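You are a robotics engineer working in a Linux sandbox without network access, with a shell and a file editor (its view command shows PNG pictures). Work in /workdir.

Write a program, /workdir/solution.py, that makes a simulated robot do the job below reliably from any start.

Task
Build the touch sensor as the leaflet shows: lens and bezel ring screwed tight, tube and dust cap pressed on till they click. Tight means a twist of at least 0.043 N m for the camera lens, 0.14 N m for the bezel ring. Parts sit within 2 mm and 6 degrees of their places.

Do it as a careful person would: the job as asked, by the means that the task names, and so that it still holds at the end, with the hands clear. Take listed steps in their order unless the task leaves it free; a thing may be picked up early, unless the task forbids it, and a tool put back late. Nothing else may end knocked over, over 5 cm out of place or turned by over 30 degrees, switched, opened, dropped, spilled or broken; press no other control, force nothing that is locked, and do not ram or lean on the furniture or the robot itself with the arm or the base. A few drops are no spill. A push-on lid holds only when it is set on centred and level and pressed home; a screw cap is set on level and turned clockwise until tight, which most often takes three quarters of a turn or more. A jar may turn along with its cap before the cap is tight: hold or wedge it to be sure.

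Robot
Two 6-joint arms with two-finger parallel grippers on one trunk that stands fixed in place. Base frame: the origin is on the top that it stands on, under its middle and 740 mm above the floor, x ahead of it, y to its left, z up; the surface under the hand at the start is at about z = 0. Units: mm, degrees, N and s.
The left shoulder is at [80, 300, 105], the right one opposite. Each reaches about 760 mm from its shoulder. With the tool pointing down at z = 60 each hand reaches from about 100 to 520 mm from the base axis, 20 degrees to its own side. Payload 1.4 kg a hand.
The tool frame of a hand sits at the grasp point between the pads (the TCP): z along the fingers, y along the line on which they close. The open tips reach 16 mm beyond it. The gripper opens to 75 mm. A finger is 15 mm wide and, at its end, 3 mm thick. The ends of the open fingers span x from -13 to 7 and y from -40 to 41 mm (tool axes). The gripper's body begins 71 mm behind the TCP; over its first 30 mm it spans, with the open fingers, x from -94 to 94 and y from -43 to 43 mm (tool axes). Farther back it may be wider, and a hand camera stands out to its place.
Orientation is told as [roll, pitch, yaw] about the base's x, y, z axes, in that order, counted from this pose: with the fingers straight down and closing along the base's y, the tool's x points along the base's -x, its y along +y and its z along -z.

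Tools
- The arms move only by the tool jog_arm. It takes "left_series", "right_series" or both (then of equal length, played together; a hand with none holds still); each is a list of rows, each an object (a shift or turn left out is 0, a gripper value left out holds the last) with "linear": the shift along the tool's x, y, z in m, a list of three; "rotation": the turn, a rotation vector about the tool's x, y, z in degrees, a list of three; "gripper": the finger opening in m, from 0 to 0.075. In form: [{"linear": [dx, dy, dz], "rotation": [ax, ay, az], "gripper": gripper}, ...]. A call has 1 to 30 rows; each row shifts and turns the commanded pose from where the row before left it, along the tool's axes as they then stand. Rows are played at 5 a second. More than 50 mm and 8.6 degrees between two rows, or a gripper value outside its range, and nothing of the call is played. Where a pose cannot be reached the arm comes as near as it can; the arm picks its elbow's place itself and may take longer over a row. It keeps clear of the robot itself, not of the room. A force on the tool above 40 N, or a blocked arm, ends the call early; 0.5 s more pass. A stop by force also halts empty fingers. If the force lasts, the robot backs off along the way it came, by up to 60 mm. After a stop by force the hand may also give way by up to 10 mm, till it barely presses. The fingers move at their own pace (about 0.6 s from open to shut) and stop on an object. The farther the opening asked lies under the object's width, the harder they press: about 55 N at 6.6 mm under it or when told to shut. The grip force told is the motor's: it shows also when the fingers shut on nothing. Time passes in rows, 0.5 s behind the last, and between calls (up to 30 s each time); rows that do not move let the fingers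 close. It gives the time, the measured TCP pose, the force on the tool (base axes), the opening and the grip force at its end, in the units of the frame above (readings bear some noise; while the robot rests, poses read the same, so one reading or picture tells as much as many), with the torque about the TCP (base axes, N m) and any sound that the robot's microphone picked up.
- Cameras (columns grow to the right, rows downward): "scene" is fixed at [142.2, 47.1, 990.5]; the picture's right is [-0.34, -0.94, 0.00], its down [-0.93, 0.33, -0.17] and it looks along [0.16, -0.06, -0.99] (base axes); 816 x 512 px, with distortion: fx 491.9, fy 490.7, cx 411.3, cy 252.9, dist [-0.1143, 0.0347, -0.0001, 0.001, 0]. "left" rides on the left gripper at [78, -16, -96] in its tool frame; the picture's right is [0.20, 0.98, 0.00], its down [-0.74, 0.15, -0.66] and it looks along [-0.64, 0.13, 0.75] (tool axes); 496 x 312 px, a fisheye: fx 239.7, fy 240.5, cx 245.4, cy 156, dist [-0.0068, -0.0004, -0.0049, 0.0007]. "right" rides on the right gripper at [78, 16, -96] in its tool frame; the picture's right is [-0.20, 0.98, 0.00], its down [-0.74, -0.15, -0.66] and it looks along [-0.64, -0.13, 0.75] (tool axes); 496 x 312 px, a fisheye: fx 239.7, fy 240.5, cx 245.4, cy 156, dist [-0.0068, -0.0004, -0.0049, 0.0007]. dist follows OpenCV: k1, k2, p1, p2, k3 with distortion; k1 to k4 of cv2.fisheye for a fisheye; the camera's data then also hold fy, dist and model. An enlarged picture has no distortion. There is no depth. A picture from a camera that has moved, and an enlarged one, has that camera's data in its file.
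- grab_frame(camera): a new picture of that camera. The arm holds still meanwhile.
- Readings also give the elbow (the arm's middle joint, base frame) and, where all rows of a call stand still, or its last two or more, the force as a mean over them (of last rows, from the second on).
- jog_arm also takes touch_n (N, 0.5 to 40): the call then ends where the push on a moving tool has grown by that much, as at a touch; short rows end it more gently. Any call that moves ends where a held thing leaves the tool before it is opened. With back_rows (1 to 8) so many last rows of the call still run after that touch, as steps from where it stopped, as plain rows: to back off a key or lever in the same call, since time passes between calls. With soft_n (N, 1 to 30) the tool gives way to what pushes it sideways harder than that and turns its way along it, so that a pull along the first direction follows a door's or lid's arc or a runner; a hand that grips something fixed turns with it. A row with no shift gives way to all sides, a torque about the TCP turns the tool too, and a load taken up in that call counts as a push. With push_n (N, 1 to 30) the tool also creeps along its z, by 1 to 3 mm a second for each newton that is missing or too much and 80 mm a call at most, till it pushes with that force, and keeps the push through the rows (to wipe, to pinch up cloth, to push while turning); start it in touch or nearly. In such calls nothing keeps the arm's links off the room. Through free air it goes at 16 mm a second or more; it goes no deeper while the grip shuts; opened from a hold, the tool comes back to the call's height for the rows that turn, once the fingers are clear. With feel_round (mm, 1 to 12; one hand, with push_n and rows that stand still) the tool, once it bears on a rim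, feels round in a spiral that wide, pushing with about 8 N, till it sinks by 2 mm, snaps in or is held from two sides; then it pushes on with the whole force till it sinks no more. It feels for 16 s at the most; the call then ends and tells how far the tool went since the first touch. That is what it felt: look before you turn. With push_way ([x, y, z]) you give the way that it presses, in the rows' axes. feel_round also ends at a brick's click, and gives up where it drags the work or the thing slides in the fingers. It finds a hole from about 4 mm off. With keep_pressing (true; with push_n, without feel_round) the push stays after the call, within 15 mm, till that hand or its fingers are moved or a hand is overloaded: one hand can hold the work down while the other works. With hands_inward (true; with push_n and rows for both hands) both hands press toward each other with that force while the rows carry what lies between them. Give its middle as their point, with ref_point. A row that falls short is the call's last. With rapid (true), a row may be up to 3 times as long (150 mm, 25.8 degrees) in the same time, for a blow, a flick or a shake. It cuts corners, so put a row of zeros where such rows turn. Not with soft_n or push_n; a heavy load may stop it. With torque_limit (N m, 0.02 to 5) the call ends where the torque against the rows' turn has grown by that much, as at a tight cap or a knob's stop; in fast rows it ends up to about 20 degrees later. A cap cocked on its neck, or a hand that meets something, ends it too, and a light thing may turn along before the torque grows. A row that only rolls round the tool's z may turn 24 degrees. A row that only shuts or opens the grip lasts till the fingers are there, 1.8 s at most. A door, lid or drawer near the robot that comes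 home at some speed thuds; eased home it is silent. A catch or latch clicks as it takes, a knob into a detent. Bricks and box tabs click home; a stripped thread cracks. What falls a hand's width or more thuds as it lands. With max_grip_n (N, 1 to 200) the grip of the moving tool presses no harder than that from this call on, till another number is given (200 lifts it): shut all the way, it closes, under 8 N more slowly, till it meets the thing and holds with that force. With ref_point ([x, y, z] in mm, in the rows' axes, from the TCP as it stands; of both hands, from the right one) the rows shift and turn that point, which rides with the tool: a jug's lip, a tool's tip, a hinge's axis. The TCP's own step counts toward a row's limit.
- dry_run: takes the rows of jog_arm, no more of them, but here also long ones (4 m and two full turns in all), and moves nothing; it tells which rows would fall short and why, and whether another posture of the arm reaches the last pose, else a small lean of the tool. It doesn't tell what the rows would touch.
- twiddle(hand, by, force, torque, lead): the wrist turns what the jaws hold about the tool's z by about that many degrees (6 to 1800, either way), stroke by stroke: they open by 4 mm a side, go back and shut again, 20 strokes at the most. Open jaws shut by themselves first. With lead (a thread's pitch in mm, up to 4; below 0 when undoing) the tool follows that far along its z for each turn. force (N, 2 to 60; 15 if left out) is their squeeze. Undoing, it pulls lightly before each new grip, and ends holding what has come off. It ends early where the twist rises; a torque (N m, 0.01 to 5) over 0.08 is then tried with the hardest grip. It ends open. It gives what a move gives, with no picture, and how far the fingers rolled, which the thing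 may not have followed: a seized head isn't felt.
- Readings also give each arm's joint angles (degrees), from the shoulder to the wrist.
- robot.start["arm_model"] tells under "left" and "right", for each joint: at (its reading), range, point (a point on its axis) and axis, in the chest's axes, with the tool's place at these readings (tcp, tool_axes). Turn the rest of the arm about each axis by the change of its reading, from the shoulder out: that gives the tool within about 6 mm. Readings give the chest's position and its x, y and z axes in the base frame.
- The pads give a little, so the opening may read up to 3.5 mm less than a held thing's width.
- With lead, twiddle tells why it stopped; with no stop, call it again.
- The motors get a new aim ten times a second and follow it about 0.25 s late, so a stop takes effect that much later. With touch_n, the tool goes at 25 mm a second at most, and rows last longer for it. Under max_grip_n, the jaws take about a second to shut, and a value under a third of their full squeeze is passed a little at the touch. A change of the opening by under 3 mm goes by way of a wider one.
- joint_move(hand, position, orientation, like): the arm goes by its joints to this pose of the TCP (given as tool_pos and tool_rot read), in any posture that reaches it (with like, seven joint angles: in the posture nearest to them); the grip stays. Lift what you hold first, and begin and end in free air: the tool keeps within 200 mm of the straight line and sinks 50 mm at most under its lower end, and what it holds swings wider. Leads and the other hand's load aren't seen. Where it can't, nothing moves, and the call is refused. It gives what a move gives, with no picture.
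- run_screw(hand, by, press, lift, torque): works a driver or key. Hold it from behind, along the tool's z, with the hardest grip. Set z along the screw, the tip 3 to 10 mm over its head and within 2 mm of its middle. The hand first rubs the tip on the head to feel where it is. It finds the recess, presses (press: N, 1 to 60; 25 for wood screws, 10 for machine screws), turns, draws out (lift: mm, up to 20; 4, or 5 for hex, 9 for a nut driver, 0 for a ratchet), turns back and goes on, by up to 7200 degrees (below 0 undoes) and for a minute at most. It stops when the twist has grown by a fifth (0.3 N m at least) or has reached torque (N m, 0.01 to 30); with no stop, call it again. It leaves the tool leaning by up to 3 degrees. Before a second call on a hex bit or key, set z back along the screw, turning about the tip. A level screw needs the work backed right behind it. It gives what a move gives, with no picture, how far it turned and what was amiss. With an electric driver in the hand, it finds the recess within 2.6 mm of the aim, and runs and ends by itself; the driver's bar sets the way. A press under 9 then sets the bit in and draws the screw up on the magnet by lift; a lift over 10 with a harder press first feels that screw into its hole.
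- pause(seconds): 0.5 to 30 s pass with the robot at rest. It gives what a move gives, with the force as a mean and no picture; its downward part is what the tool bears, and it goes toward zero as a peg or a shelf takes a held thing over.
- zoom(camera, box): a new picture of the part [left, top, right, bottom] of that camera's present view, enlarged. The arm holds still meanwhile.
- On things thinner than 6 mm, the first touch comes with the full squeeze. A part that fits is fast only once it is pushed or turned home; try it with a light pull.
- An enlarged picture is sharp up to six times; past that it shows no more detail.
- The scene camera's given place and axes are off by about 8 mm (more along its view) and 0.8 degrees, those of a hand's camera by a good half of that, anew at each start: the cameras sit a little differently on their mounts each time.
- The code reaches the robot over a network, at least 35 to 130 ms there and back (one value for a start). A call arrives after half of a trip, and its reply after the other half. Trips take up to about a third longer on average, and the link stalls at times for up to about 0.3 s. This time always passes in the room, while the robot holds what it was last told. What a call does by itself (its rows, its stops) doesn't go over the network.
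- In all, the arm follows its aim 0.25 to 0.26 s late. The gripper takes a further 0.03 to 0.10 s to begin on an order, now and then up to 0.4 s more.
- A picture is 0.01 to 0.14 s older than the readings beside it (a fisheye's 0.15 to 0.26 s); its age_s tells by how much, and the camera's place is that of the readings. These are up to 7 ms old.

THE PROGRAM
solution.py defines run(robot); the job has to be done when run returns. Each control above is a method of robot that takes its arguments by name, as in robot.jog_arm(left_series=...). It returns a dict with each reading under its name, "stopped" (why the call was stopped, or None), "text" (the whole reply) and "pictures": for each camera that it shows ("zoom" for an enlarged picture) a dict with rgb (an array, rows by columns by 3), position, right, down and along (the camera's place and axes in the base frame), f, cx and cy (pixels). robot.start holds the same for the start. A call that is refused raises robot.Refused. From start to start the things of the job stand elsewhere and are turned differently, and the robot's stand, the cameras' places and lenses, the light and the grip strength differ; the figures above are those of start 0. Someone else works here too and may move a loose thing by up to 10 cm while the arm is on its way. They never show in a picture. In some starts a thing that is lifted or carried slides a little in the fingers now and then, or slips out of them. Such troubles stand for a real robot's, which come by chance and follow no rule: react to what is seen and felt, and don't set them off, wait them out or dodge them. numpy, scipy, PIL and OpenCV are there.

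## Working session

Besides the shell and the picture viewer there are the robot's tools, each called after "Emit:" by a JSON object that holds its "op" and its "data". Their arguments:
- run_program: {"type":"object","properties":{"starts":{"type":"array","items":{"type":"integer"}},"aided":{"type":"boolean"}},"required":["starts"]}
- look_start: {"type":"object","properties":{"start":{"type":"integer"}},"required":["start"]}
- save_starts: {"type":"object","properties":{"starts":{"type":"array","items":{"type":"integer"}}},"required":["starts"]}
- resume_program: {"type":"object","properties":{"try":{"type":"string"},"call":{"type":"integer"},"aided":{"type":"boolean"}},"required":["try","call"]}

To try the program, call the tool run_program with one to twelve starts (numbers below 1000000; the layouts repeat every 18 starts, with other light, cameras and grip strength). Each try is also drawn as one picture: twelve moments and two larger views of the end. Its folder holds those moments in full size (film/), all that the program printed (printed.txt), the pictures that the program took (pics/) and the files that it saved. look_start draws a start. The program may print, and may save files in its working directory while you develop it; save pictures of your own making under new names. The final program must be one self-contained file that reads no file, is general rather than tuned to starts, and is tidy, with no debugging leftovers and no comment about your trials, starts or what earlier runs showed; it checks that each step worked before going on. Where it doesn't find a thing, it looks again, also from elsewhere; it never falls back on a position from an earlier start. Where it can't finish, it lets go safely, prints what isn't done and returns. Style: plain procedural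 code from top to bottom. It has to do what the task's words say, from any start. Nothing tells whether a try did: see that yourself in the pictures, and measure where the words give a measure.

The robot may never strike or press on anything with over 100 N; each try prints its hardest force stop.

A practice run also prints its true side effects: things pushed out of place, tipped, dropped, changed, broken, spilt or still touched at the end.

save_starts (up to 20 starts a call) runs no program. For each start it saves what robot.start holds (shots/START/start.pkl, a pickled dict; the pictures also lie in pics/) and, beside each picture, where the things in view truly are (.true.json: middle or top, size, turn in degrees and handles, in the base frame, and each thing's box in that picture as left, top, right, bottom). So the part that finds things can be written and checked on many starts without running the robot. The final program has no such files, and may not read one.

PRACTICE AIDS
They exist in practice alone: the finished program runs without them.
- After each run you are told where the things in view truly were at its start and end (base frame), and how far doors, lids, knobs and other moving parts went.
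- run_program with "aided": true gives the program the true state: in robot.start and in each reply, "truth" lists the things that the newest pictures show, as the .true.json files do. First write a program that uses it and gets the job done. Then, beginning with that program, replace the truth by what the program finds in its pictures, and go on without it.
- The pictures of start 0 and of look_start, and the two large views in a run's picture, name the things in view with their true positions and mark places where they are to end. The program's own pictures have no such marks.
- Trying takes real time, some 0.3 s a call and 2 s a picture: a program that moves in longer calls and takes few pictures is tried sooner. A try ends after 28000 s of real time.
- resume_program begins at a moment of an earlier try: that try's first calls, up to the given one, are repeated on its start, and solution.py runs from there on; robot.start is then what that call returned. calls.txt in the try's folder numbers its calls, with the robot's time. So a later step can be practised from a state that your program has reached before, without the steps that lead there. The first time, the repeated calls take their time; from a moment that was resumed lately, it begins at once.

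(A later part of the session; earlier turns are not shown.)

```bash
cd /workdir && cat src/c_fit.py src/d_shapes.py src/e_find.py
```

```text
# ---------------------------------------------------------------- fitting a shape's edges to pictures

RAY_STEPS = np.r_[np.arange(0.7, 10, 0.7), np.arange(10, 100, 2.0)].astype(np.float32)


def edge_field(rgb, blur):
    """Products of the picture's slopes, from which the strength of an edge in any direction follows."""
    tone = rgb.astype(np.float32)
    tone = cv2.GaussianBlur(3 * tone - 2 * tone.mean(2, keepdims=True), (0, 0), blur)
    level = cv2.blur(cv2.dilate(rgb.mean(2, dtype=np.float32), np.ones((int(4 * blur + 5),) * 2)), (3, 3)) + 12
    gx, gy = (cv2.Sobel(tone, cv2.CV_32F, a, 1 - a) * (blur / 6 / level[..., None]) for a in (1, 0))
    return np.dstack([(gx * gx).mean(2), (2 * gx * gy).mean(2), (gy * gy).mean(2)])


def make_view(picture, pose):
    return SimpleNamespace(rgb=picture['rgb'], pose=pose, f=picture['f'],
                           centre=np.array([picture['cx'], picture['cy']]), screens=[],
                           sharp=edge_field(picture['rgb'], 1.0), soft=edge_field(picture['rgb'], 3.0))


def project(view, points):
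    local = (points - view.pose[:3, 3]) @ view.pose[:3, :3]
    return view.f * local[..., :2] / np.maximum(local[..., 2:], 1) + view.centre


def in_picture(view, pixels):
    height, width = view.rgb.shape[:2]
    return (pixels.min(-1) > 3) & (pixels[..., 0] < width - 4) & (pixels[..., 1] < height - 4)


def sample(image, pixels):
    flat = pixels.reshape(-1, 2).astype(np.float32)
    grid = np.pad(flat, ((0, 1024 - len(flat) % 1024), (0, 0))).reshape(-1, 1024, 2)
    values = cv2.remap(image, grid, None, cv2.INTER_LINEAR).reshape((-1,) + image.shape[2:])
    return values[:len(flat)].reshape(pixels.shape[:-1] + image.shape[2:])


def edge_strength(field, pixels, normals):
    g, nx, ny = sample(field, pixels), normals[..., 0], normals[..., 1]
    return np.sqrt(np.maximum(0, g[..., 0] * nx ** 2 + g[..., 1] * (nx * ny) + g[..., 2] * ny ** 2))


def saturate(strength):
    return strength / (strength + 0.03)


def pixels_and_normals(view, points, tangents):
    pixels = project(view, points)
    run = project(view, points + 0.05 * tangents) - pixels
    run /= np.linalg.norm(run, axis=-1, keepdims=True) + 1e-12
    return pixels, np.stack([run[..., 1], -run[..., 0]], -1)


def outline(shape, eye, spacing):
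    """Points and tangents on a shape's edges, in its own frame.

    rings: (radius, z, x); lines: two ends; walls: (radius, z0, z1, x), the two sides of a cylinder seen from eye.
    """
    points, tangents = [], []
    for radius, z, x in shape.get('rings', ()):
        angle = np.linspace(0, 2 * np.pi, max(12, int(2 * np.pi * radius / spacing)), endpoint=False)
        points.append(np.c_[x + radius * np.cos(angle), radius * np.sin(angle), z + 0 * angle])
        tangents.append(np.c_[-np.sin(angle), np.cos(angle), 0 * angle])
    lines = list(shape.get('lines', ()))
    for radius, z0, z1, x in shape.get('walls', ()):
        spread = np.degrees(np.arccos(min(1, radius / (apart(eye, (x, 0)) + 1e-9))))
        for side in (spread, -spread):
            foot = radius * along(heading(eye - (x, 0, 0)) + side)
            lines.append((foot + (x, 0, z0), foot + (x, 0, z1)))
    for a, b in np.array(lines, float):
        length = np.linalg.norm(b - a)
        count = max(2, int(length / spacing))
        points.append(a + (np.arange(count)[:, None] + 0.5) / count * (b - a))
        tangents.append(np.tile((b - a) / length, (count, 1)))
    return np.vstack(points), np.vstack(tangents)


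def inside(shape, points, margin):
    """Which points lie in a shape's solids.

    tubes: (inner, outer, z0, z1, x); boxes: (half x, half y, z0, z1); fingers: their opening.
    """
    x, y, z = points[..., 0], points[..., 1], points[..., 2]
    hit, radial = np.zeros(x.shape, bool), np.hypot(x, y)
    for inner, outer, z0, z1, x0 in shape.get('tubes', ()):
        r = np.hypot(x - x0, y) if x0 else radial
        hit |= (r > (inner - margin if inner else -1)) & (r < outer + margin) & (z > z0 - margin) & (z < z1 + margin)
    for half_x, half_y, z0, z1 in shape.get('boxes', ()):
        hit |= (np.abs(x) < half_x + margin) & (np.abs(y) < half_y + margin) & (z > z0 - margin) & (z < z1 + margin)
    if 'fingers' in shape:
        out, back = np.abs(y) - shape['fingers'] / 2, 16 - z
        hit |= ((out > -margin) & (out < np.maximum(3 + 0.2 * back, 0.45 * back - 5) + margin) & (back > -margin)
                & (x < 5.3 + margin) & (x > -5.5 - 0.92 * back - margin))
        hit |= (x < 5.3) & (z < -45 - 0.6 * np.maximum(x + 50, 0))
    return hit


def visible_edges(view, shape, pose, screens=(), spacing=1.2):
    """The part of the outline that neither the shape itself nor one of the screens (shape, pose) hides."""
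    eye = carry(inverse(pose), view.pose[:3, 3])
    points, tangents = outline(shape, eye, spacing)
    for other, place, margin in [(shape, pose, -0.2)] + [(*screen, 1.0) for screen in screens]:
        into = inverse(place) @ pose
        starts = carry(into, points).astype(np.float32)
        rays = (carry(into, eye) - starts).astype(np.float32)
        rays /= np.linalg.norm(rays, axis=1, keepdims=True)
        steps = RAY_STEPS if margin < 0 else RAY_STEPS[3:]
        free = ~inside(other, starts[:, None] + steps[:, None] * rays[:, None], margin).any(1)
        points, tangents = points[free], tangents[free]
    return points, tangents


def match_edges(view, points, tangents, reach):
    """For each point the nearby edge: its offset along the normal, its weight, and the normal."""
    pixels, normals = pixels_and_normals(view, points, tangents)
    offsets = np.arange(-reach - 1, reach + 1.5)
    profile = edge_strength(view.sharp, pixels[:, None] + offsets[:, None] * normals[:, None], normals[:, None])
    middle = profile[:, 1:-1]
    peaks = (middle >= profile[:, :-2]) & (middle > profile[:, 2:])
    merit = peaks * np.sqrt(middle) * np.exp(-(offsets[1:-1] / reach) ** 2)
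    rows, best = np.arange(len(pixels)), merit.argmax(1) + 1
    before, peak, after = profile[rows, best - 1], profile[rows, best], profile[rows, best + 1]
    found = (merit.max(1) > 0) & in_picture(view, pixels)
    offset = offsets[best] + 0.5 * (before - after) / np.minimum(before - 2 * peak + after, -1e-9)
    return np.where(found, offset, 0), found * saturate(peak) ** 2, normals


def pixel_rates(view, points, normals, origin):
    """How far each point moves along its normal with a step of the pose."""
    local = (points - view.pose[:3, 3]) @ view.pose[:3, :3]
    depth = local[:, 2:]
    shift = view.f / depth * np.c_[normals, -(normals * local[:, :2]).sum(1, keepdims=True) / depth]
    shift = shift @ view.pose[:3, :3].T
    return np.c_[shift, np.radians(np.cross(points - origin, shift))]


def refine(views, shape, pose, expected, doubt, screens=(), reaches=(10, 8, 6, 4, 3, 3, 2, 2)):
    """Pulls a shape's pose onto the edges in the views. doubt: how far it may lie from the expected pose."""
    stiffness = 1 / np.array(doubt, float) ** 2
    for index, reach in enumerate(reaches):
        if index % 5 == 0:
            edges = [visible_edges(view, shape, pose, screens) for view in views]
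        rates, offsets, weights = [], [], []
        for view, (points, tangents) in zip(views, edges):
            points = carry(pose, points)
            offset, weight, normals = match_edges(view, points, tangents @ pose[:3, :3].T, reach)
            rates.append(pixel_rates(view, points, normals, pose[:3, 3]))
            offsets.append(offset)
            weights.append(weight)
        rates, offsets, weights = np.vstack(rates), np.concatenate(offsets), np.concatenate(weights)
        pull, step = stiffness * gap_between(pose, expected), np.zeros(6)
        for _ in range(4):
            trust = weights / (reach * (1 + ((offsets - rates @ step) / (0.25 * reach)) ** 2)) ** 2
            step = np.linalg.solve(rates.T @ (rates * trust[:, None]) + np.diag(stiffness),
                                   rates.T @ (trust * offsets) + pull)
        pose = nudged(pose, step)
    shown = sum(in_picture(view, project(view, carry(pose, points))).sum() for view, (points, _) in zip(views, edges))
    agreement = (np.sqrt(weights) / (1 + (offsets - rates @ step) ** 2)).sum() / max(shown, 30)
    return pose, agreement


def rough_places(view, shape, pose, span, depth, screens=()):
    """Likely places of a shape within span across the line of sight and depth along it, each after its merit."""
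    points, tangents = visible_edges(view, shape, pose, screens)
    stride = len(points) // 250 + 1
    points, tangents = carry(pose, points[::stride]), tangents[::stride] @ pose[:3, :3].T
    if not len(points):
        return []
    normals = pixels_and_normals(view, points, tangents)[1]
    sight = points.mean(0) - view.pose[:3, 3]
    distance = np.linalg.norm(sight)
    pitch = max(4 * distance / view.f, span / 22)
    across = np.arange(-int(span / pitch), int(span / pitch) + 1) * pitch
    slides = np.stack(np.meshgrid(across, across), -1)
    places = []
    for further in np.linspace(-depth, depth, 2 * int(np.ceil(depth / (0.035 * distance))) + 1):
        shift = sight / distance * further
        pixels = project(view, points + shift)
        scale = view.f / (distance + further)
        merit = saturate(edge_strength(view.soft, pixels + slides[:, :, None] * scale, normals)).mean(-1)
        tops = np.argwhere((merit == cv2.dilate(merit, np.ones((3, 3)))) & (merit > 0.8 * merit.max()))
        places += [(merit[i, j], frame(shift + view.pose[:3, :2] @ slides[i, j]) @ pose) for i, j in tops]
    return places


def best_few(candidates, count):
    return sorted(candidates, key=lambda candidate: -candidate[0])[:count]


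def fit(views, shape, guesses, span, depth, swing, screens=(), count=3):
    """Finds a shape near one of some guessed poses. Gives the pose and how well its edges agree (0 to 1)."""
    doubt = [max(span, depth)] * 3 + [swing, swing, swing + 2]
    starts = [(merit, start, guess) for guess in guesses
              for merit, start in rough_places(views[0], shape, guess, span, depth, screens)]
    found = [refine(views, shape, start, guess, doubt, screens) for _, start, guess in best_few(starts, count)]
    return max(found, key=lambda pair: pair[1], default=(guesses[0], 0.0))


# ---------------------------------------------------------------- the parts

def polygon(corners, z):
    return [((*corners[i - 1], z), (*corners[i], z)) for i in range(len(corners))]


def rectangle(half_x, half_y, z, x=0, y=0):
    return polygon([(x + half_x * a, y + half_y * b) for a, b in ((1, 1), (-1, 1), (-1, -1), (1, -1))], z)


def lathe(rings, walls, tubes):
    return dict(rings=[(*ring, 0) for ring in rings], walls=[(*wall, 0) for wall in walls],
                tubes=[(*tube, 0) for tube in tubes])


def finger_edges(opening, eye):
    lines = []
    for side in (1, -1):
        edges = [((5, 3.08, 14), (5.09, 7.53, -11.5)), ((5.31, 9.44, -16.5), (5.23, 16.18, -32.5)),
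                 ((5, 0, 15.5), (5, 2.2, 16.05))]
        if side * eye[1] < opening / 2 - 2:
            edges += [((5, 0, 15.5), (-3.9, 0, 15.9)), ((-8.75, -0.29, 12.5), (-31.42, 0.73, -12.5))]
        lines += list((np.array(edges) + (0, opening / 2, 0)) * (1, side, 1))
    return dict(lines=lines)


SHAPES = {
    'foot': dict(
        lines=rectangle(51.74, 41.7, 11.47) + rectangle(51.88, 41.7, 1.2),
        rings=[(21.35, 12, 0), (21.1, 16.6, 0), (20.19, 17.8, 0), (3.64, 12, 36.18), (4, 17.8, 13.04),
               (4, 17.8, -13.04), (4, 21.6, 13.04), (4, 21.6, -13.04), (1.48, 30, 13.04), (0.81, 30, -13.04)],
        walls=[(2.55, 23, 27.5, 13.04), (1.87, 23, 27.5, -13.04), (4, 18.5, 21.5, 13.04), (4, 18.5, 21.5, -13.04)],
        boxes=[(51.74, 41.7, 1.2, 11.47)],
        tubes=[(0, 21.1, 2, 16.6, 0), (0, 20.19, 2, 17.8, 0), (0, 4, 2, 21.6, 13.04), (0, 4, 2, 21.6, -13.04),
               (0, 2.55, 2, 28.5, 13.04), (0, 1.87, 2, 28.5, -13.04)]),
    'board': dict(
        lines=[line for z in (0, 2.15) for line in polygon(
            [(x * s, y * s) for s in (1, -1) for x, y in ((18.25, -6), (18.25, 6), (15.55, 10), (-15.55, 10))], z)]
        + rectangle(7.3, 7.94, 15.5) + rectangle(7.4, 7.85, 2.15)
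        + [((x, y, 8), (x, y, 15)) for x in (7.3, -7.3) for y in (7.94, -7.94)]
        + rectangle(3.05, 2.3, 3.14, 12.06, -6.93) + rectangle(2.76, 1.77, 3, -12.27, 6.74),
        rings=[(2.95, 2.15, 13.09), (2.24, 2.15, -13.09), (2.95, 0, 13.09), (2.24, 0, -13.09), (5.34, 14.42, 0)],
        boxes=[(18.25, 6, 0, 2.15), (15.55, 10, 0, 2.15), (7.3, 7.85, 0, 14.1)], tubes=[(6.6, 7.3, 0, 15.5, 0)]),
    'lens': lathe([(10.03, 7.7), (10.03, 18.57), (7.02, 20), (5.96, 20), (4.8, 0.5)],
                  [(10.03, 8.5, 18), (5.04, 1.5, 7)], [(0, 10.03, 7.7, 18.57), (0, 7, 8, 20), (0, 5.04, 0.5, 8)]),
    'tube': lathe([(24.4, 0.6), (23.5, 48), (22.2, 48), (24.3, 47.15), (21.25, 47), (21.25, 0.6)],
                  [(24.4, 1, 36), (24.77, 39, 45)], [(22.2, 23.5, 0, 48), (21.25, 24.3, 0.6, 47)]),
    'ring': lathe([(24.47, 13.75), (24.47, 5.3), (19.17, 13.75), (13.98, 8.75), (13.98, 0.55), (20.5, 0.55)],
                  [(24.47, 6, 13)],
                  [(19.17, 24.47, 5.3, 13.75), (18.4, 20, 5, 12.5), (13.98, 19.8, 0.55, 8.75), (15, 21, 1.2, 8.4)]),
    'disc': lathe([(17.92, 13.1), (17.92, 1.05)], [(17.92, 2, 12)], [(0, 17.92, 1.05, 13.1)]),
    'dome': lathe([(21.39, 0.15), (21.39, 8.72), (20.5, 10), (15.96, 10), (18.4, 0.15)], [(21.39, 1, 8)],
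                  [(0, 21.39, 0.15, 8.72), (0, 20.5, 0, 10), (0, 15.8, 0, 14), (0, 13.5, 0, 17), (0, 10, 0, 19.5)]),
    'bezel': lathe([(28.47, 0.33), (28.47, 25.35), (24.94, 32.86), (23.87, 34), (16.82, 34), (25.4, 0.33)],
                   [(28.47, 1, 22), (24.94, 27, 32)],
                   [(24.9, 28.47, 0.33, 25.35), (22, 24.94, 20, 32.86), (16.82, 23.87, 31, 34)]),
    'cap': lathe([(27.92, 0.23), (27.92, 19.34), (26.48, 21), (25.2, 0.23), (25.2, 18.5)], [(27.92, 1, 19)],
                 [(25.2, 27.92, 0.23, 19.34), (0, 26.48, 18.5, 21)]),
}
ORDER = ['board', 'lens', 'tube', 'ring', 'disc', 'dome', 'bezel', 'cap']
# Height of a part's underside over the foot's: where it first meets the build, and where it belongs.
ENTRY = dict(board=30, lens=38, tube=18, ring=60, disc=69, dome=78, bezel=69, cap=86.5)
SEAT = dict(board=22, lens=30.8, tube=12, ring=55, disc=64, dome=71.9, bezel=52.6, cap=78.5)
# A screwed part first drops onto its thread, at this height.
THREADS = dict(lens=34.3, bezel=57)
SNAPS = ('tube', 'cap')
HEIGHT = dict(foot=30, board=16, lens=20, tube=48, ring=14, disc=14, dome=22, bezel=34, cap=21)
RADIUS = dict(foot=67, board=20, lens=10, tube=24.5, ring=24.5, disc=18, dome=21.5, bezel=28.5, cap=28)
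# Where the fingers take a thing: its width there, and the height of the fingertips over its underside.
WIDTH = dict(foot=43, board=15.5, lens=20, tube=49, ring=49, disc=36, dome=43, bezel=57, cap=56)
TIPS = dict(foot=12.5, board=6.5, lens=10.5, tube=26, ring=7, disc=7.5, dome=3, bezel=11, cap=7)
# The yellow marks, which belong on the same side.
MARKS = dict(foot=(36.2, 0, 12), board=(12.1, -6.9, 3.2))


def lifted(shape, rise):
    lifts = dict(rings=(0, rise, 0), walls=(0, rise, rise, 0), tubes=(0, 0, rise, rise, 0),
                 boxes=(0, 0, rise, rise), lines=(0, 0, rise))
    return {kind: [np.add(item, lifts[kind]) for item in items] for kind, items in shape.items()}


def stack_shape(seats):
    """The foot with some parts on it, each at its height."""
    shape = {kind: list(items) for kind, items in SHAPES['foot'].items()}
    for name, height in seats.items():
        for kind, items in lifted(SHAPES[name], height).items():
            shape[kind] += items
    return shape


def shape_of(name):
    return stack_shape(bot.seats) if name == 'foot' else SHAPES[name]


def height_of(name):
    return max([HEIGHT[name]] + [seat + HEIGHT[part] for part, seat in bot.seats.items() if name == 'foot'])


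def hull(name):
    """Points all round a thing."""
    shape = shape_of(name)
    rims = [outer * along(angle) + (x, 0, z)
            for _, outer, *ends, x in shape['tubes'] for z in ends for angle in range(0, 360, 30)]
    corners = [(x * a, y * b, z) for x, y, *ends in shape.get('boxes', ()) for z in ends
               for a in (1, -1) for b in (1, -1)]
    return np.array(rims + corners + [(0, 0, 0), (0, 0, height_of(name))])


def middle_of(name, pose):
    return carry(pose, (0, 0, height_of(name) / 2))


def lying_poses(name, spot):
    """The poses in which a thing may have come to rest on a spot."""
    poses, points = [], hull(name)
    for tilt in range(0, 91 if name == 'disc' else 181, 30):
        rolls = range(0, 180, 15 if tilt % 180 == 0 else 90) if name == 'board' else (0,)
        for yaw in range(0, 360, 30 if tilt % 120 == 30 else 18) if tilt % 180 else (0,):
            for roll in rolls:
                pose = upright(spot, yaw) @ frame(axes=turn([0, tilt, 0]) @ turn([0, 0, roll]))
                base = np.r_[middle_of(name, pose)[:2], carry(pose, points)[:, 2].min()]
                poses.append(frame(spot - base) @ pose)
    return poses


# ---------------------------------------------------------------- spotting things in a wide picture

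CELL = 2.0
TABLE = np.stack(np.meshgrid(np.arange(-220, 620, CELL), np.arange(-680, 680, CELL), indexing='ij'), -1)
# Seen from above: the height of a thing's face, its rim's radius, its colour and the band of radii that shows it.
FACES = dict(foot=(12, None, 'grey', 30, 39), board=(4, None, 'green', 7, 16), lens=(16, 10, 'stark', 0, 10),
             tube=(48, 23.5, 'dim', 0, 20), ring=(13, 24.5, 'white', 17, 23), disc=(13, 18, 'pale', 0, 15),
             dome=(14, None, 'red', 0, 12), bezel=(30, None, 'blue', 19, 27), cap=(21, 28, 'yellow', 0, 25))
# The further colours that a thing may show when it has fallen over.
FLANKS = dict(board=['dark'], tube=['stark', 'grey'], dome=['dark'])


def wide_pixels(picture, pose, points):
    """Where points appear in a picture that is not enlarged."""
    local = (points - pose[:3, 3]) @ pose[:3, :3]
    aside = np.linalg.norm(local[..., :2], axis=-1, keepdims=True) + 1e-9
    angle, (k1, k2) = np.arctan2(aside, local[..., 2:]), picture['dist'][:2]
    spread = angle if picture['model'] == 'fisheye' else np.tan(np.minimum(angle, 1.2))
    spread = spread * (1 + k1 * spread ** 2 + k2 * spread ** 4)
    return local[..., :2] / aside * spread * (picture['f'], picture['fy']) + (picture['cx'], picture['cy'])


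def table_pixels(picture, pose, height):
    points = np.dstack([TABLE, np.full(TABLE.shape[:2], height)])
    return wide_pixels(picture, pose, points).astype(np.float32)


def from_above(image, pixels):
    return cv2.remap(image, pixels, None, cv2.INTER_LINEAR, borderMode=cv2.BORDER_REPLICATE)


def within(image, pixels):
    return (pixels.min(-1) > 0) & (pixels[..., 0] < image.shape[1] - 1) & (pixels[..., 1] < image.shape[0] - 1)


def rising(value, low, high):
    return np.clip((value - low) / (high - low), 0, 1)


def tints(rgb):
    """Lightness, warmth and greenness, as logarithms."""
    red, green, blue = np.moveaxis(np.log(rgb.astype(np.float32) + 10), -1, 0)
    return np.stack([(red + green + blue) / 3, red - blue, green - (red + blue) / 2], -1)


def colour_shares(picture, pose):
    """How far each pixel has each of the colours, taking the mat as the measure of the light."""
    tint, pixels = tints(cv2.GaussianBlur(picture['rgb'], (0, 0), 0.7)), table_pixels(picture, pose, 0)
    near = np.linalg.norm(TABLE - pose[:2, 3], axis=-1) < 2 * pose[2, 3]
    seen = within(tint, pixels) & near
    table = from_above(tint, pixels)[seen] if seen.any() else tint.reshape(-1, 3)
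    mat = np.median(table[np.abs(table[:, 1] - np.percentile(table[:, 1], 12)) < 0.06], axis=0)
    light, warm, green = np.moveaxis(tint - mat, -1, 0)
    plain = rising(np.abs(green), 0.2, 0.12) * rising(warm, 0.65, 0.5)
    is_mat = rising(np.abs(warm), 0.14, 0.08) * rising(np.abs(green), 0.1, 0.06) * rising(light, -0.9, -0.7)
    weight = cv2.blur(is_mat, (51, 51))
    light = light - cv2.blur(is_mat * light, (51, 51)) / (weight + 0.02)
    return dict(mat=is_mat * rising(np.abs(light), 0.45, 0.25),
                grey=plain * rising(warm, 0.08, 0.16) * rising(light, 0.4, 0.25),
                white=plain * rising(light, 0.15, 0.35), stark=plain * rising(np.abs(light), 0.05, 0.3),
                dark=plain * rising(light, -0.6, -1), dim=plain * rising(light, 0.05, -0.1) * rising(warm, -0.3, -0.2),
                pale=plain * rising(warm, 0.02, 0.09) * rising(light, -0.03, 0.06),
                green=rising(green, 0.05, 0.17) * rising(warm, 0.9, 0.6),
                yellow=rising(green, 0.1, 0.25) * rising(warm, 0.6, 0.9),
                red=rising(green, -0.22, -0.32) * rising(warm, 0.6, 0.9), blue=rising(warm, -0.15, -0.35))


def band_mean(image, inner, outer, weight=lambda angle: 1):
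    steps = np.arange(-int(outer / CELL) - 1, int(outer / CELL) + 2) * CELL
    x, y = np.meshgrid(steps, steps)
    band = rising(np.hypot(x, y) - inner, -CELL, 0) * rising(outer - np.hypot(x, y), -CELL, 0)
    return cv2.filter2D(image, -1, band * weight(np.arctan2(y, x)) / band.sum())


def rim_share(rgb, radius):
    """How far a circle round each cell runs along edges."""
    field = edge_field(rgb, 0.8)
    field *= 1 / (field[..., :1] + field[..., 2:] + 0.03 ** 2)
    across = (lambda a: np.cos(2 * a), lambda a: np.sin(2 * a))
    return np.maximum(0, band_mean(field[..., 0] - field[..., 2], radius - 0.5, radius + 0.5, across[0])
                      + band_mean(field[..., 1].copy(), radius - 0.5, radius + 0.5, across[1]))


def likely_places(picture, pose, colours, name, count, fell_at=None):
    """The best few places for a thing, by its colour, its rim and the mat round it, each after its merit.

    fell_at: the spot near which the thing may lie any way up.
    """
    height, rim, colour, inner, outer = FACES[name]
    shown, ground = colours[colour], colours['mat']
    if fell_at is not None:
        height, rim, inner, outer = HEIGHT[name] / 2, None, 0, 0.8 * RADIUS[name]
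        shown = np.max([colours['dark'] if name == 'lens' else shown]
                       + [colours[flank] for flank in FLANKS.get(name, ())], axis=0)
        ground = np.maximum(ground, 0.8 * colours['grey'])
    pixels = table_pixels(picture, pose, height)
    merit = band_mean(from_above(shown, pixels), inner, outer) * within(picture['rgb'], pixels)
    merit *= 0.15 + band_mean(from_above(ground, pixels), RADIUS[name] + 6, RADIUS[name] + 16) ** 2
    if rim:
        merit *= 0.2 + rim_share(from_above(picture['rgb'], pixels), rim)
    if fell_at is not None:
        merit /= 1 + (np.linalg.norm(TABLE - fell_at[:2], axis=-1) / 200) ** 2
        for other in set(bot.places) - {name, 'foot'}:
            merit[np.linalg.norm(TABLE - bot.places[other][:2, 3], axis=-1) < RADIUS[other] + 4] = 0
    places = []
    for _ in range(count):
        cell = np.unravel_index(merit.argmax(), merit.shape)
        places.append((merit[cell], upright((*TABLE[cell], 0))))
        merit[np.linalg.norm(TABLE - TABLE[cell], axis=-1) < RADIUS[name] + 10] = 0
    return places
```

```bash
cd /workdir && cat src/f_look.py src/g_travel.py
```

```text
# ---------------------------------------------------------------- looking closely

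AGREES = 0.35
LEVEL = 10      # a thing that tilts more has fallen over or leans on something
ERROR_DOUBT = np.array([1, 2, 2, 2.5, 2.5, 2.5, 3, 3, 3, 1, 1, 1, 0.7, 0.7, 20, 20, 2])


def enlarge(camera, pose, middle, radius):
    """An enlarged picture of what lies within radius of a point."""
    lens = bot.robot.start['pictures'][camera]
    height, width = lens['rgb'].shape[:2]
    u, v = np.clip(wide_pixels(lens, pose, middle), 20, (width - 20, height - 20))
    half = max(26 if camera in HANDS else 50, lens['f'] * np.arctan(radius / np.linalg.norm(middle - pose[:3, 3])))
    box = [max(0, u - half), max(0, v - half), min(width, u + half), min(height, v + half)]
    return ask('zoom', camera=camera, box=[int(side) for side in box])['pictures']['zoom']


def hand_view(arm, middle, radius):
    """A close view by a hand's camera, with the arm's joints and the tool's pose as they were then."""
    tool = tool_pose(arm)
    view = make_view(enlarge(arm.hand, tool @ arm.mount, middle, radius), tool @ arm.mount)
    view.q, view.tool, view.screens = joints(arm), tool, [(dict(fingers=grip_width(arm)), tool)]
    return view


def view_of(arm, name, pose, span):
    height = height_of(name)
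    return hand_view(arm, carry(pose, (0, 0, 0.45 * height)), 1.05 * RADIUS[name] + 0.15 * height + span)


def find_mount(arm):
    """Measures where the camera sits relative to the fingertips."""
    shifts = []
    for opening in (50, 62, 75):
        set_fingers(arm, opening)
        view = hand_view(arm, tool_pose(arm)[:3, 3], opening / 2 + 22)
        view.pose = arm.mount
        shape = finger_edges(opening, view.pose[:3, 3])
        found = [refine([view], shape, start, frame(), [6, 6, 6, 0.2, 0.2, 0.2])
                 for _, start in best_few(rough_places(view, shape, frame(), 12, 12), 6)]
        shifts.append(gap_between(frame(), max(found, key=lambda pair: pair[1], default=(frame(), 0))[0]))
    arm.mount = inverse(nudged(frame(), np.median(shifts, axis=0))) @ arm.mount
    trace('mount', np.array(shifts)[:, :3].ravel())


def learn_errors(arm):
    """Finds the arm's errors that best put each sighted thing level on the table and in one place.

    An anchor is the place of a thing as the scene camera saw it, or None.
    """
    count, size = len(ERROR_DOUBT), len(ERROR_DOUBT) + 3 * len(arm.anchors)
    places = {}
    for round_ in range(4):
        normal = np.diag(np.r_[1 / ERROR_DOUBT ** 2, np.full(size - count, 1e-9)])
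        right = np.r_[-arm.errors / ERROR_DOUBT ** 2, np.zeros(size - count)]
        for q, in_tool, index, doubt in arm.sightings:
            tool, rates = true_chain(arm, q)
            pose, slot = tool @ in_tool, count + 3 * index
            place = places.setdefault(index, np.r_[pose[:2, 3], heading(pose[:3, 0])])
            rates = np.hstack([rates, np.kron(np.eye(2), tool[:3, :3]), rates @ bending(q), np.eye(6, 3),
                               np.zeros((6, size - count))])
            rates = rates_at(rates, pose[:3, 3] - tool[:3, 3])
            rates[[0, 1, 5], [slot, slot + 1, slot + 2]] = -1
            miss = np.r_[place[:2] - pose[:2, 3], -pose[2, 3], np.degrees(np.cross(pose[:3, 2], (0, 0, 1))[:2]),
                         wrap(place[2] - heading(pose[:3, 0]))]
            trust = 1 / doubt ** 2 / (1 + (round_ > 0) * np.sum((miss / doubt) ** 2) / 16)
            normal += rates.T @ (rates * trust[:, None])
            right += rates.T @ (miss * trust)
        for index, anchor in enumerate(arm.anchors):
            if anchor is not None and index in places:
                slots, miss = [count + 3 * index, count + 3 * index + 1], anchor - places[index][:2]
                trust = 1 / (25 + (round_ > 0) * miss @ miss / 4)
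                normal[slots, slots] += trust
                right[slots] += trust * miss
        step = np.linalg.solve(normal, right)
        arm.errors = arm.errors + step[:count]
        for index in places:
            places[index] = places[index] + step[count + 3 * index:][:3]
    for other in bot.arms:
        if other is arm or not other.sightings:
            other.errors[14:16] = arm.errors[14:16]
            other.base = other.points[0] + other.errors[14:]


def take_note(arm, name, view, pose):
    """Keeps a hand's sight of a thing, learns from it where the thing stands on the table, and gives its pose."""
    in_tool = inverse(view.tool) @ pose
    if abs(pose[2, 3]) < (9 if len(arm.sightings) > 2 else 35) and tilt_of(pose) < LEVEL + 4 * (not arm.sightings):
        tilt = 0.4 if name == 'foot' else 1.2
        doubt = np.array([1, 1, 1.5, tilt, tilt, tilt if name in MARKS else 1e3])
        arm.sightings.append((view.q, in_tool, len(arm.anchors) - 1, doubt))
        learn_errors(arm)
    bot.places[name] = true_chain(arm, view.q)[0] @ in_tool
    return bot.places[name]


def marked_way_round(view, name, pose):
    """The pose, or the pose turned half round, whichever has the yellow mark in its place."""
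    votes = []
    for side in (1, -1):
        spot = carry(pose, np.multiply(MARKS[name], (side, side, 1)))
        sight = view.pose[:3, 3] - spot
        ray = spot + RAY_STEPS[1:, None] * sight / np.linalg.norm(sight)
        hidden = any(inside(shape, carry(inverse(place), ray), 0).any()
                     for shape, place in [(shape_of(name), pose)] + view.screens)
        patch = spot + np.array([(x, y, 0) for x in (-1.5, 0, 1.5) for y in (-1.5, 0, 1.5)])
        _, warm, green = tints(sample(view.rgb, project(view, patch))).T
        yellow = np.percentile(rising(warm, 0.3, 0.6) * rising(green, 0, 0.1), 70)
        votes.append(yellow if hidden else 2 * yellow - 0.5)
    trace('mark', name, np.array(votes))
    return pose if votes[0] >= votes[1] - 0.1 else pose @ upright((0, 0, 0), 180)


def recognise(view, name, near, span, depth, swing, yaw_doubt, least=AGREES):
    """The pose of a thing that is thought to be near a pose, or None where the view does not show it there."""
    step = 4 if name == 'foot' else 10
    yaws = np.arange(-(yaw_doubt // step), yaw_doubt // step + 1) * step if name in MARKS else (0,)
    guesses = [near @ upright((0, 0, 0), yaw) for yaw in yaws]
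    pose, agreement = fit([view], shape_of(name), guesses, span, depth, swing, view.screens, 3 + len(yaws) // 8)
    trace('recognise', name, span, gap_between(near, pose), agreement, keep=(view, shape_of(name), pose))
    if agreement < least:
        return None
    return marked_way_round(view, name, pose) if name in MARKS and tilt_of(pose) < LEVEL else pose


def recognise_fallen(view, name, spot):
    """The pose of a thing that may lie any way up near a spot, or None. In doubt it is taken to stand upright."""
    guesses, found = lying_poses(name, spot), []
    for tilt in range(0, 181, 30):
        alike = [guess for guess in guesses if abs(tilt_of(guess) - tilt) < 1]
        if alike:
            pose, agreement = fit([view], SHAPES[name], alike, 11, 14, 8, view.screens, 4)
            found.append((agreement + 0.03 * (tilt_of(pose) < LEVEL), pose))
    agreement, pose = best_few(found, 1)[0]
    trace('fallen', name, spot, [f'{tilt_of(p):.0f}:{a:.2f}' for a, p in found], keep=(view, SHAPES[name], pose))
    if agreement < AGREES + 0.03:
        return None
    if name not in MARKS:
        return pose @ upright((0, 0, 0), heading(pose[2]))
    return marked_way_round(view, name, pose) if tilt_of(pose) < LEVEL else pose


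def look_again(arm, name, span):
    """Measures a thing's pose afresh where it was just seen."""
    view = view_of(arm, name, bot.places[name], span)
    view.screens += held_screen(arm, view)
    pose = recognise(view, name, bot.places[name], span, span, 2, 0)
    if pose is None:
        raise Trouble(f'the {name} is no longer where it was seen')
    return take_note(arm, name, view, pose)


def held_screen(arm, view):
    return [(SHAPES[arm.holding], view.tool @ arm.held)] if arm.holding else []


def places_to_try(arm, name):
    """Where a hand's camera may find a thing, with the doubt of its yaw: first as last known, then by its looks."""
    believed = bot.places.get(name)
    if believed is not None:
        yield believed, 10
    picture, camera = ask('grab_frame', camera=arm.hand)['pictures'][arm.hand], tool_pose(arm) @ arm.mount
    for merit, place in likely_places(picture, camera, colour_shares(picture, camera), name, 5):
        trace('candidate', name, place[:2, 3], merit)
        if merit > 0.08 and apart(place[:3, 3], camera[:3, 3]) < 300:
            yield place @ upright((0, 0, 0), 0 if believed is None else heading(believed[:3, 0])), 90


def locate_fallen(arm, name):
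    """Looks for a thing that may have fallen, on the table and then on the build. Gives its pose, or None."""
    believed, foot = middle_of(name, bot.places.get(name, tool_pose(arm))), bot.places.get('foot')
    picture, camera = ask('grab_frame', camera=arm.hand)['pictures'][arm.hand], tool_pose(arm) @ arm.mount
    places = likely_places(picture, camera, colour_shares(picture, camera), name, 5, believed)
    spots = [place[:3, 3] for merit, place in places if merit > 0.06 and apart(place[:3, 3], believed) < 110]
    if foot is not None and apart(foot[:3, 3], believed) < 45:
        spots.insert(0, carry(foot, (0, 0, ENTRY[name] - 2)))
    for spot in spots[:4]:
        view = view_of(arm, name, frame(spot), 16)
        pose = recognise_fallen(view, name, spot)
        if pose is not None:
            arm.anchors.append(None)
            bot.fallen, bot.places[name], bot.scene_places[name] = None, pose, None
            return pose
    bot.ruled_out.append(believed)
    return None


def locate(arm, name):
    """Looks for a thing with a hand's camera. Gives its pose, or None."""
    if name == bot.fallen:
        return locate_fallen(arm, name)
    for place, yaw_doubt in places_to_try(arm, name):
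        view = view_of(arm, name, place, 16)
        view.screens += held_screen(arm, view)
        pose = recognise(view, name, place, 14, 20, 3, yaw_doubt)
        if pose is not None:
            anchor = bot.scene_places.get(name)
            if anchor is not None and apart(anchor, pose[:3, 3]) > (30 if arm.sightings else 60):
                anchor = bot.scene_places[name] = None
            arm.anchors.append(anchor)
            return take_note(arm, name, view, pose)
    return None


# ---------------------------------------------------------------- the map of the table, and ways over it

PLAN = TABLE[::2, ::2]
TALL, LOW = 80, 28      # the heights taken for large and for small things that are not known


def distances(point):
    return np.linalg.norm(PLAN - point[:2], axis=-1)


def footprint(name, pose, margin=0):
    if name != 'foot':
        return distances(pose[:3, 3]) < RADIUS[name] + margin
    local = (PLAN - pose[:2, 3]) @ turn([0, 0, heading(pose[:3, 0])])[:2, :2]
    return np.all(np.abs(local) < (52 + margin, 42 + margin), axis=-1)


def height_map(without=None):
    """How high things stand on the table. Whatever has not been seen to be bare mat counts as an obstacle."""
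    bare = cv2.morphologyEx(cv2.medianBlur(bot.mat.astype(np.uint8), 3), cv2.MORPH_OPEN, np.ones((4, 4)))
    _, blobs, sizes, _ = cv2.connectedComponentsWithStats(1 - bare)
    small = sizes[blobs, cv2.CC_STAT_AREA] < (70 / (2 * CELL)) ** 2
    robot = (distances(np.zeros(2)) < 75) | np.any([distances(arm.base) < 135 for arm in bot.arms], axis=0)
    heights = np.where(small | robot, LOW, TALL) * (1.0 - bare)
    for name, pose in bot.places.items():
        if name == 'foot' != without:
            heights = np.maximum(heights, 12 * footprint(name, pose))
            heights = np.maximum(heights, height_of(name) * (distances(pose[:3, 3]) < 29))
        elif name != without:
            heights = np.maximum(heights, (pose[2, 3] + HEIGHT[name]) * footprint(name, pose))
    return heights


def stance(arm, pose):
    """A tool pose as its distance and direction from the arm's base, its height, its twist and its tilt."""
    azimuth, yaw = heading(pose[:3, 3] - arm.base), heading(pose[:3, 1]) - 90
    tilt = turn_vector(turn([0, 0, -yaw]) @ pose[:3, :3] @ DOWN)
    return np.r_[apart(pose[:3, 3], arm.base), azimuth, pose[2, 3], wrap(yaw - azimuth), tilt]


def pose_at(arm, distance, azimuth, height, twist=0, *tilt):
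    return frame((*(arm.base + distance * along(azimuth))[:2], height),
                 turn([0, 0, azimuth + twist]) @ turn(tilt or (0, 0, 0)) @ DOWN)


def hand_points(opening):
    """Points on the fingers, the gripper's body and its camera, in the tool's frame."""
    fingers = [(x, side * (opening / 2 + y), 16 - back) for back in (0, 10, 20, 32, 46, 61) for side in (1, -1)
               for x in (5, -0.46 * back, -5.5 - 0.92 * back) for y in (0, max(3 + 0.2 * back, 0.45 * back - 5))]
    body = [(x, y, -71) for x in (-94, -70, -40, 0, 40, 70, 94) for y in (-43, -21, 0, 21, 43)]
    return np.array(fingers + body + [(78, 0, -75), (100, 0, -96)])


def safe_heights(arm, poses):
    """The heights of the TCP at which the hand in these poses, with what it holds, clears the things round it."""
    points, floor, gap = hand_points(grip_width(arm)), 52, 20
    if arm.holding:
        points = np.vstack([points, carry(arm.held, hull(arm.holding))])
        floor, gap = 22, 30 if arm.holding == 'foot' else 16
    heights = cv2.dilate(height_map(), cv2.getStructuringElement(cv2.MORPH_ELLIPSE, (19, 19)))
    places = np.array([carry(pose, points) - (0, 0, pose[2, 3]) for pose in poses])
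    cells = np.clip(np.int_((places[..., :2] - PLAN[0, 0]) / (2 * CELL) + 0.5), 0, np.subtract(heights.shape, 1))
    return (np.maximum(heights[cells[..., 0], cells[..., 1]], floor) + gap - places[..., 2]).max(1)


def paced(stances):
    """The line through these stances in steps of one row, starting and ending gently."""
    steps = np.abs(np.diff(stances, axis=0))
    yaw_steps = np.abs(np.diff(stances[:, 1] + stances[:, 3]))
    rows = np.max([np.hypot(steps[:, 0], np.radians(steps[:, 1]) * stances[1:, 0]) / 36, steps[:, 2] / 26,
                   steps[:, 3:].max(1) / 8, yaw_steps / 7.5], axis=0)
    rows = np.r_[0, np.cumsum(rows + 1e-6)]
    if rows[-1] < 0.05:
        return []
    moments = eased(int(1.5 * rows[-1]) + 1) * rows[-1]
    return list(np.array([np.interp(moments, rows, column) for column in stances.T]).T)


def route(arm, goal, then=()):
    """Joint angles that lead up, over the things on the table and down to goal, or None where there is no way.

    then: tool poses that must be in reach from there on.
    """
    start, end = stance(arm, tool_pose(arm)), stance(arm, goal)
    shares = np.linspace(0, 1, 25)
    for middle in (260, 200, 150, 330):
        way = start + shares[:, None] * (end - start)
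        way[:, 0] += (middle - way[:, 0]) * min(1, abs(end[1] - start[1]) / 70) * np.sin(np.pi * shares)
        poses = np.array([pose_at(arm, *step) for step in way])
        gone = np.r_[0, np.cumsum(np.linalg.norm(np.diff(poses[:, :2, 3], axis=0), axis=1))]
        needed = np.maximum(safe_heights(arm, poses), min(start[2], end[2]))
        needed[[0, -1]] = np.maximum(needed[[0, -1]], (start[2], end[2]))
        way[:, 2] = (needed - np.abs(gone[:, None] - gone)).max(1)
        steps = paced(np.array([start, way[0]])) + paced(way) + paced(np.array([way[-1], end])) + [end]
        try:
            path = postures(arm, [pose_at(arm, *step) for step in steps] + list(then))
        except Trouble:
            continue
        if passable(arm, path):
            return path[:len(steps)]
        if abs(end[1] - start[1]) < 15:
            break
    return None


def travel(arm, goal, path=None):
    """Takes a hand to a pose, with the other one out of its way."""
    make_way_for(arm)
    regain_step(arm)
    path = path or route(arm, goal)
    if path is None:
        raise Trouble('there is no way to a pose')
    arm.parked = False
    follow(arm, with_lead(arm, path), rest=2)
    regain_step(arm)


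def park(arm, azimuth=70):
    """Swings an arm out to its own side."""
    regain_step(arm)
    for twist in (0, 60, -60):
        path = route(arm, pose_at(arm, 240, azimuth * arm.side, 130, twist))
        if path:
            follow(arm, with_lead(arm, path), rest=1)
            arm.parked = True
            return


def make_way_for(working=None):
    for arm in bot.arms:
        if arm is not working and not arm.parked:
            park(arm)


# ---------------------------------------------------------------- searching

def scan_scene(picture, names):
    """Adds a picture of the scene camera to the map, and notes the places of those things that it shows."""
    camera = camera_pose(picture)
    colours, pixels = colour_shares(picture, camera), table_pixels(picture, camera, 0)
    bot.mat |= (from_above(colours['mat'], pixels) * within(picture['rgb'], pixels) > 0.6)[::2, ::2]
    for name in names:
        for merit, place in likely_places(picture, camera, colours, name, 4):
            taken = any(apart(place[:3, 3], pose[:3, 3]) < 15 for other, pose in bot.places.items() if other != 'foot')
            trace('scene', name, place[:2, 3], merit, taken)
            if merit < 0.1 or taken:
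                continue
            close = enlarge('scene', camera, carry(place, (0, 0, 10)), 90)
            view = make_view(close, camera_pose(close))
            pose = recognise(view, name, place, 12, 0, 0.5, 90, AGREES - 0.12 * min(merit, 1))
            if pose is not None:
                sight = pose[:3, 3] - camera[:3, 3]
                spot, yaw = pose[:3, 3] - sight * pose[2, 3] / sight[2], heading(pose[:3, 0])
                bot.places[name], bot.scene_places[name] = upright(spot, yaw), spot[:2]
                for height in (0, HEIGHT[name] / 2, HEIGHT[name]):
                    bot.mat |= footprint(name, upright(spot - sight * height / sight[2], yaw), 7)
                break
        if name == bot.fallen and name not in bot.places:
            places = [place for merit, place in likely_places(picture, camera, colours, name, 5, bot.lost_at)
                      if merit > 0.08 and all(apart(place[:3, 3], spot) > 20 for spot in bot.ruled_out)]
            trace('scene fallen', name, [place[:2, 3] for place in places])
            if places:
                bot.places[name], bot.scene_places[name] = places[0], None
            else:
                bot.ruled_out = []


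def missing(names):
    return [name for name in names if name not in bot.places]


def search(names):
    """Finds things with the scene camera, with the arms in one place and another, and at last with the hands."""
    for azimuth in (70, 5):
        if missing(names):
            for arm in bot.arms:
                if azimuth != 70 or not arm.parked:
                    park(arm, azimuth)
                    arm.parked &= azimuth == 70
            scan_scene(ask('grab_frame', camera='scene')['pictures']['scene'], missing(names))
    for arm in bot.arms:
        for azimuth, twist in ((55, -70), (0, -70), (0, 0), (-50, 0), (-50, -70), (20, 70)):
            goal = pose_at(arm, 215, azimuth * arm.side, 125, twist * arm.side)
            if missing(names) and route(arm, goal):
                travel(arm, goal)
                for name in missing(names):
                    locate(arm, name)
    if missing(names):
        raise Trouble('not found: ' + ', '.join(missing(names)))
```

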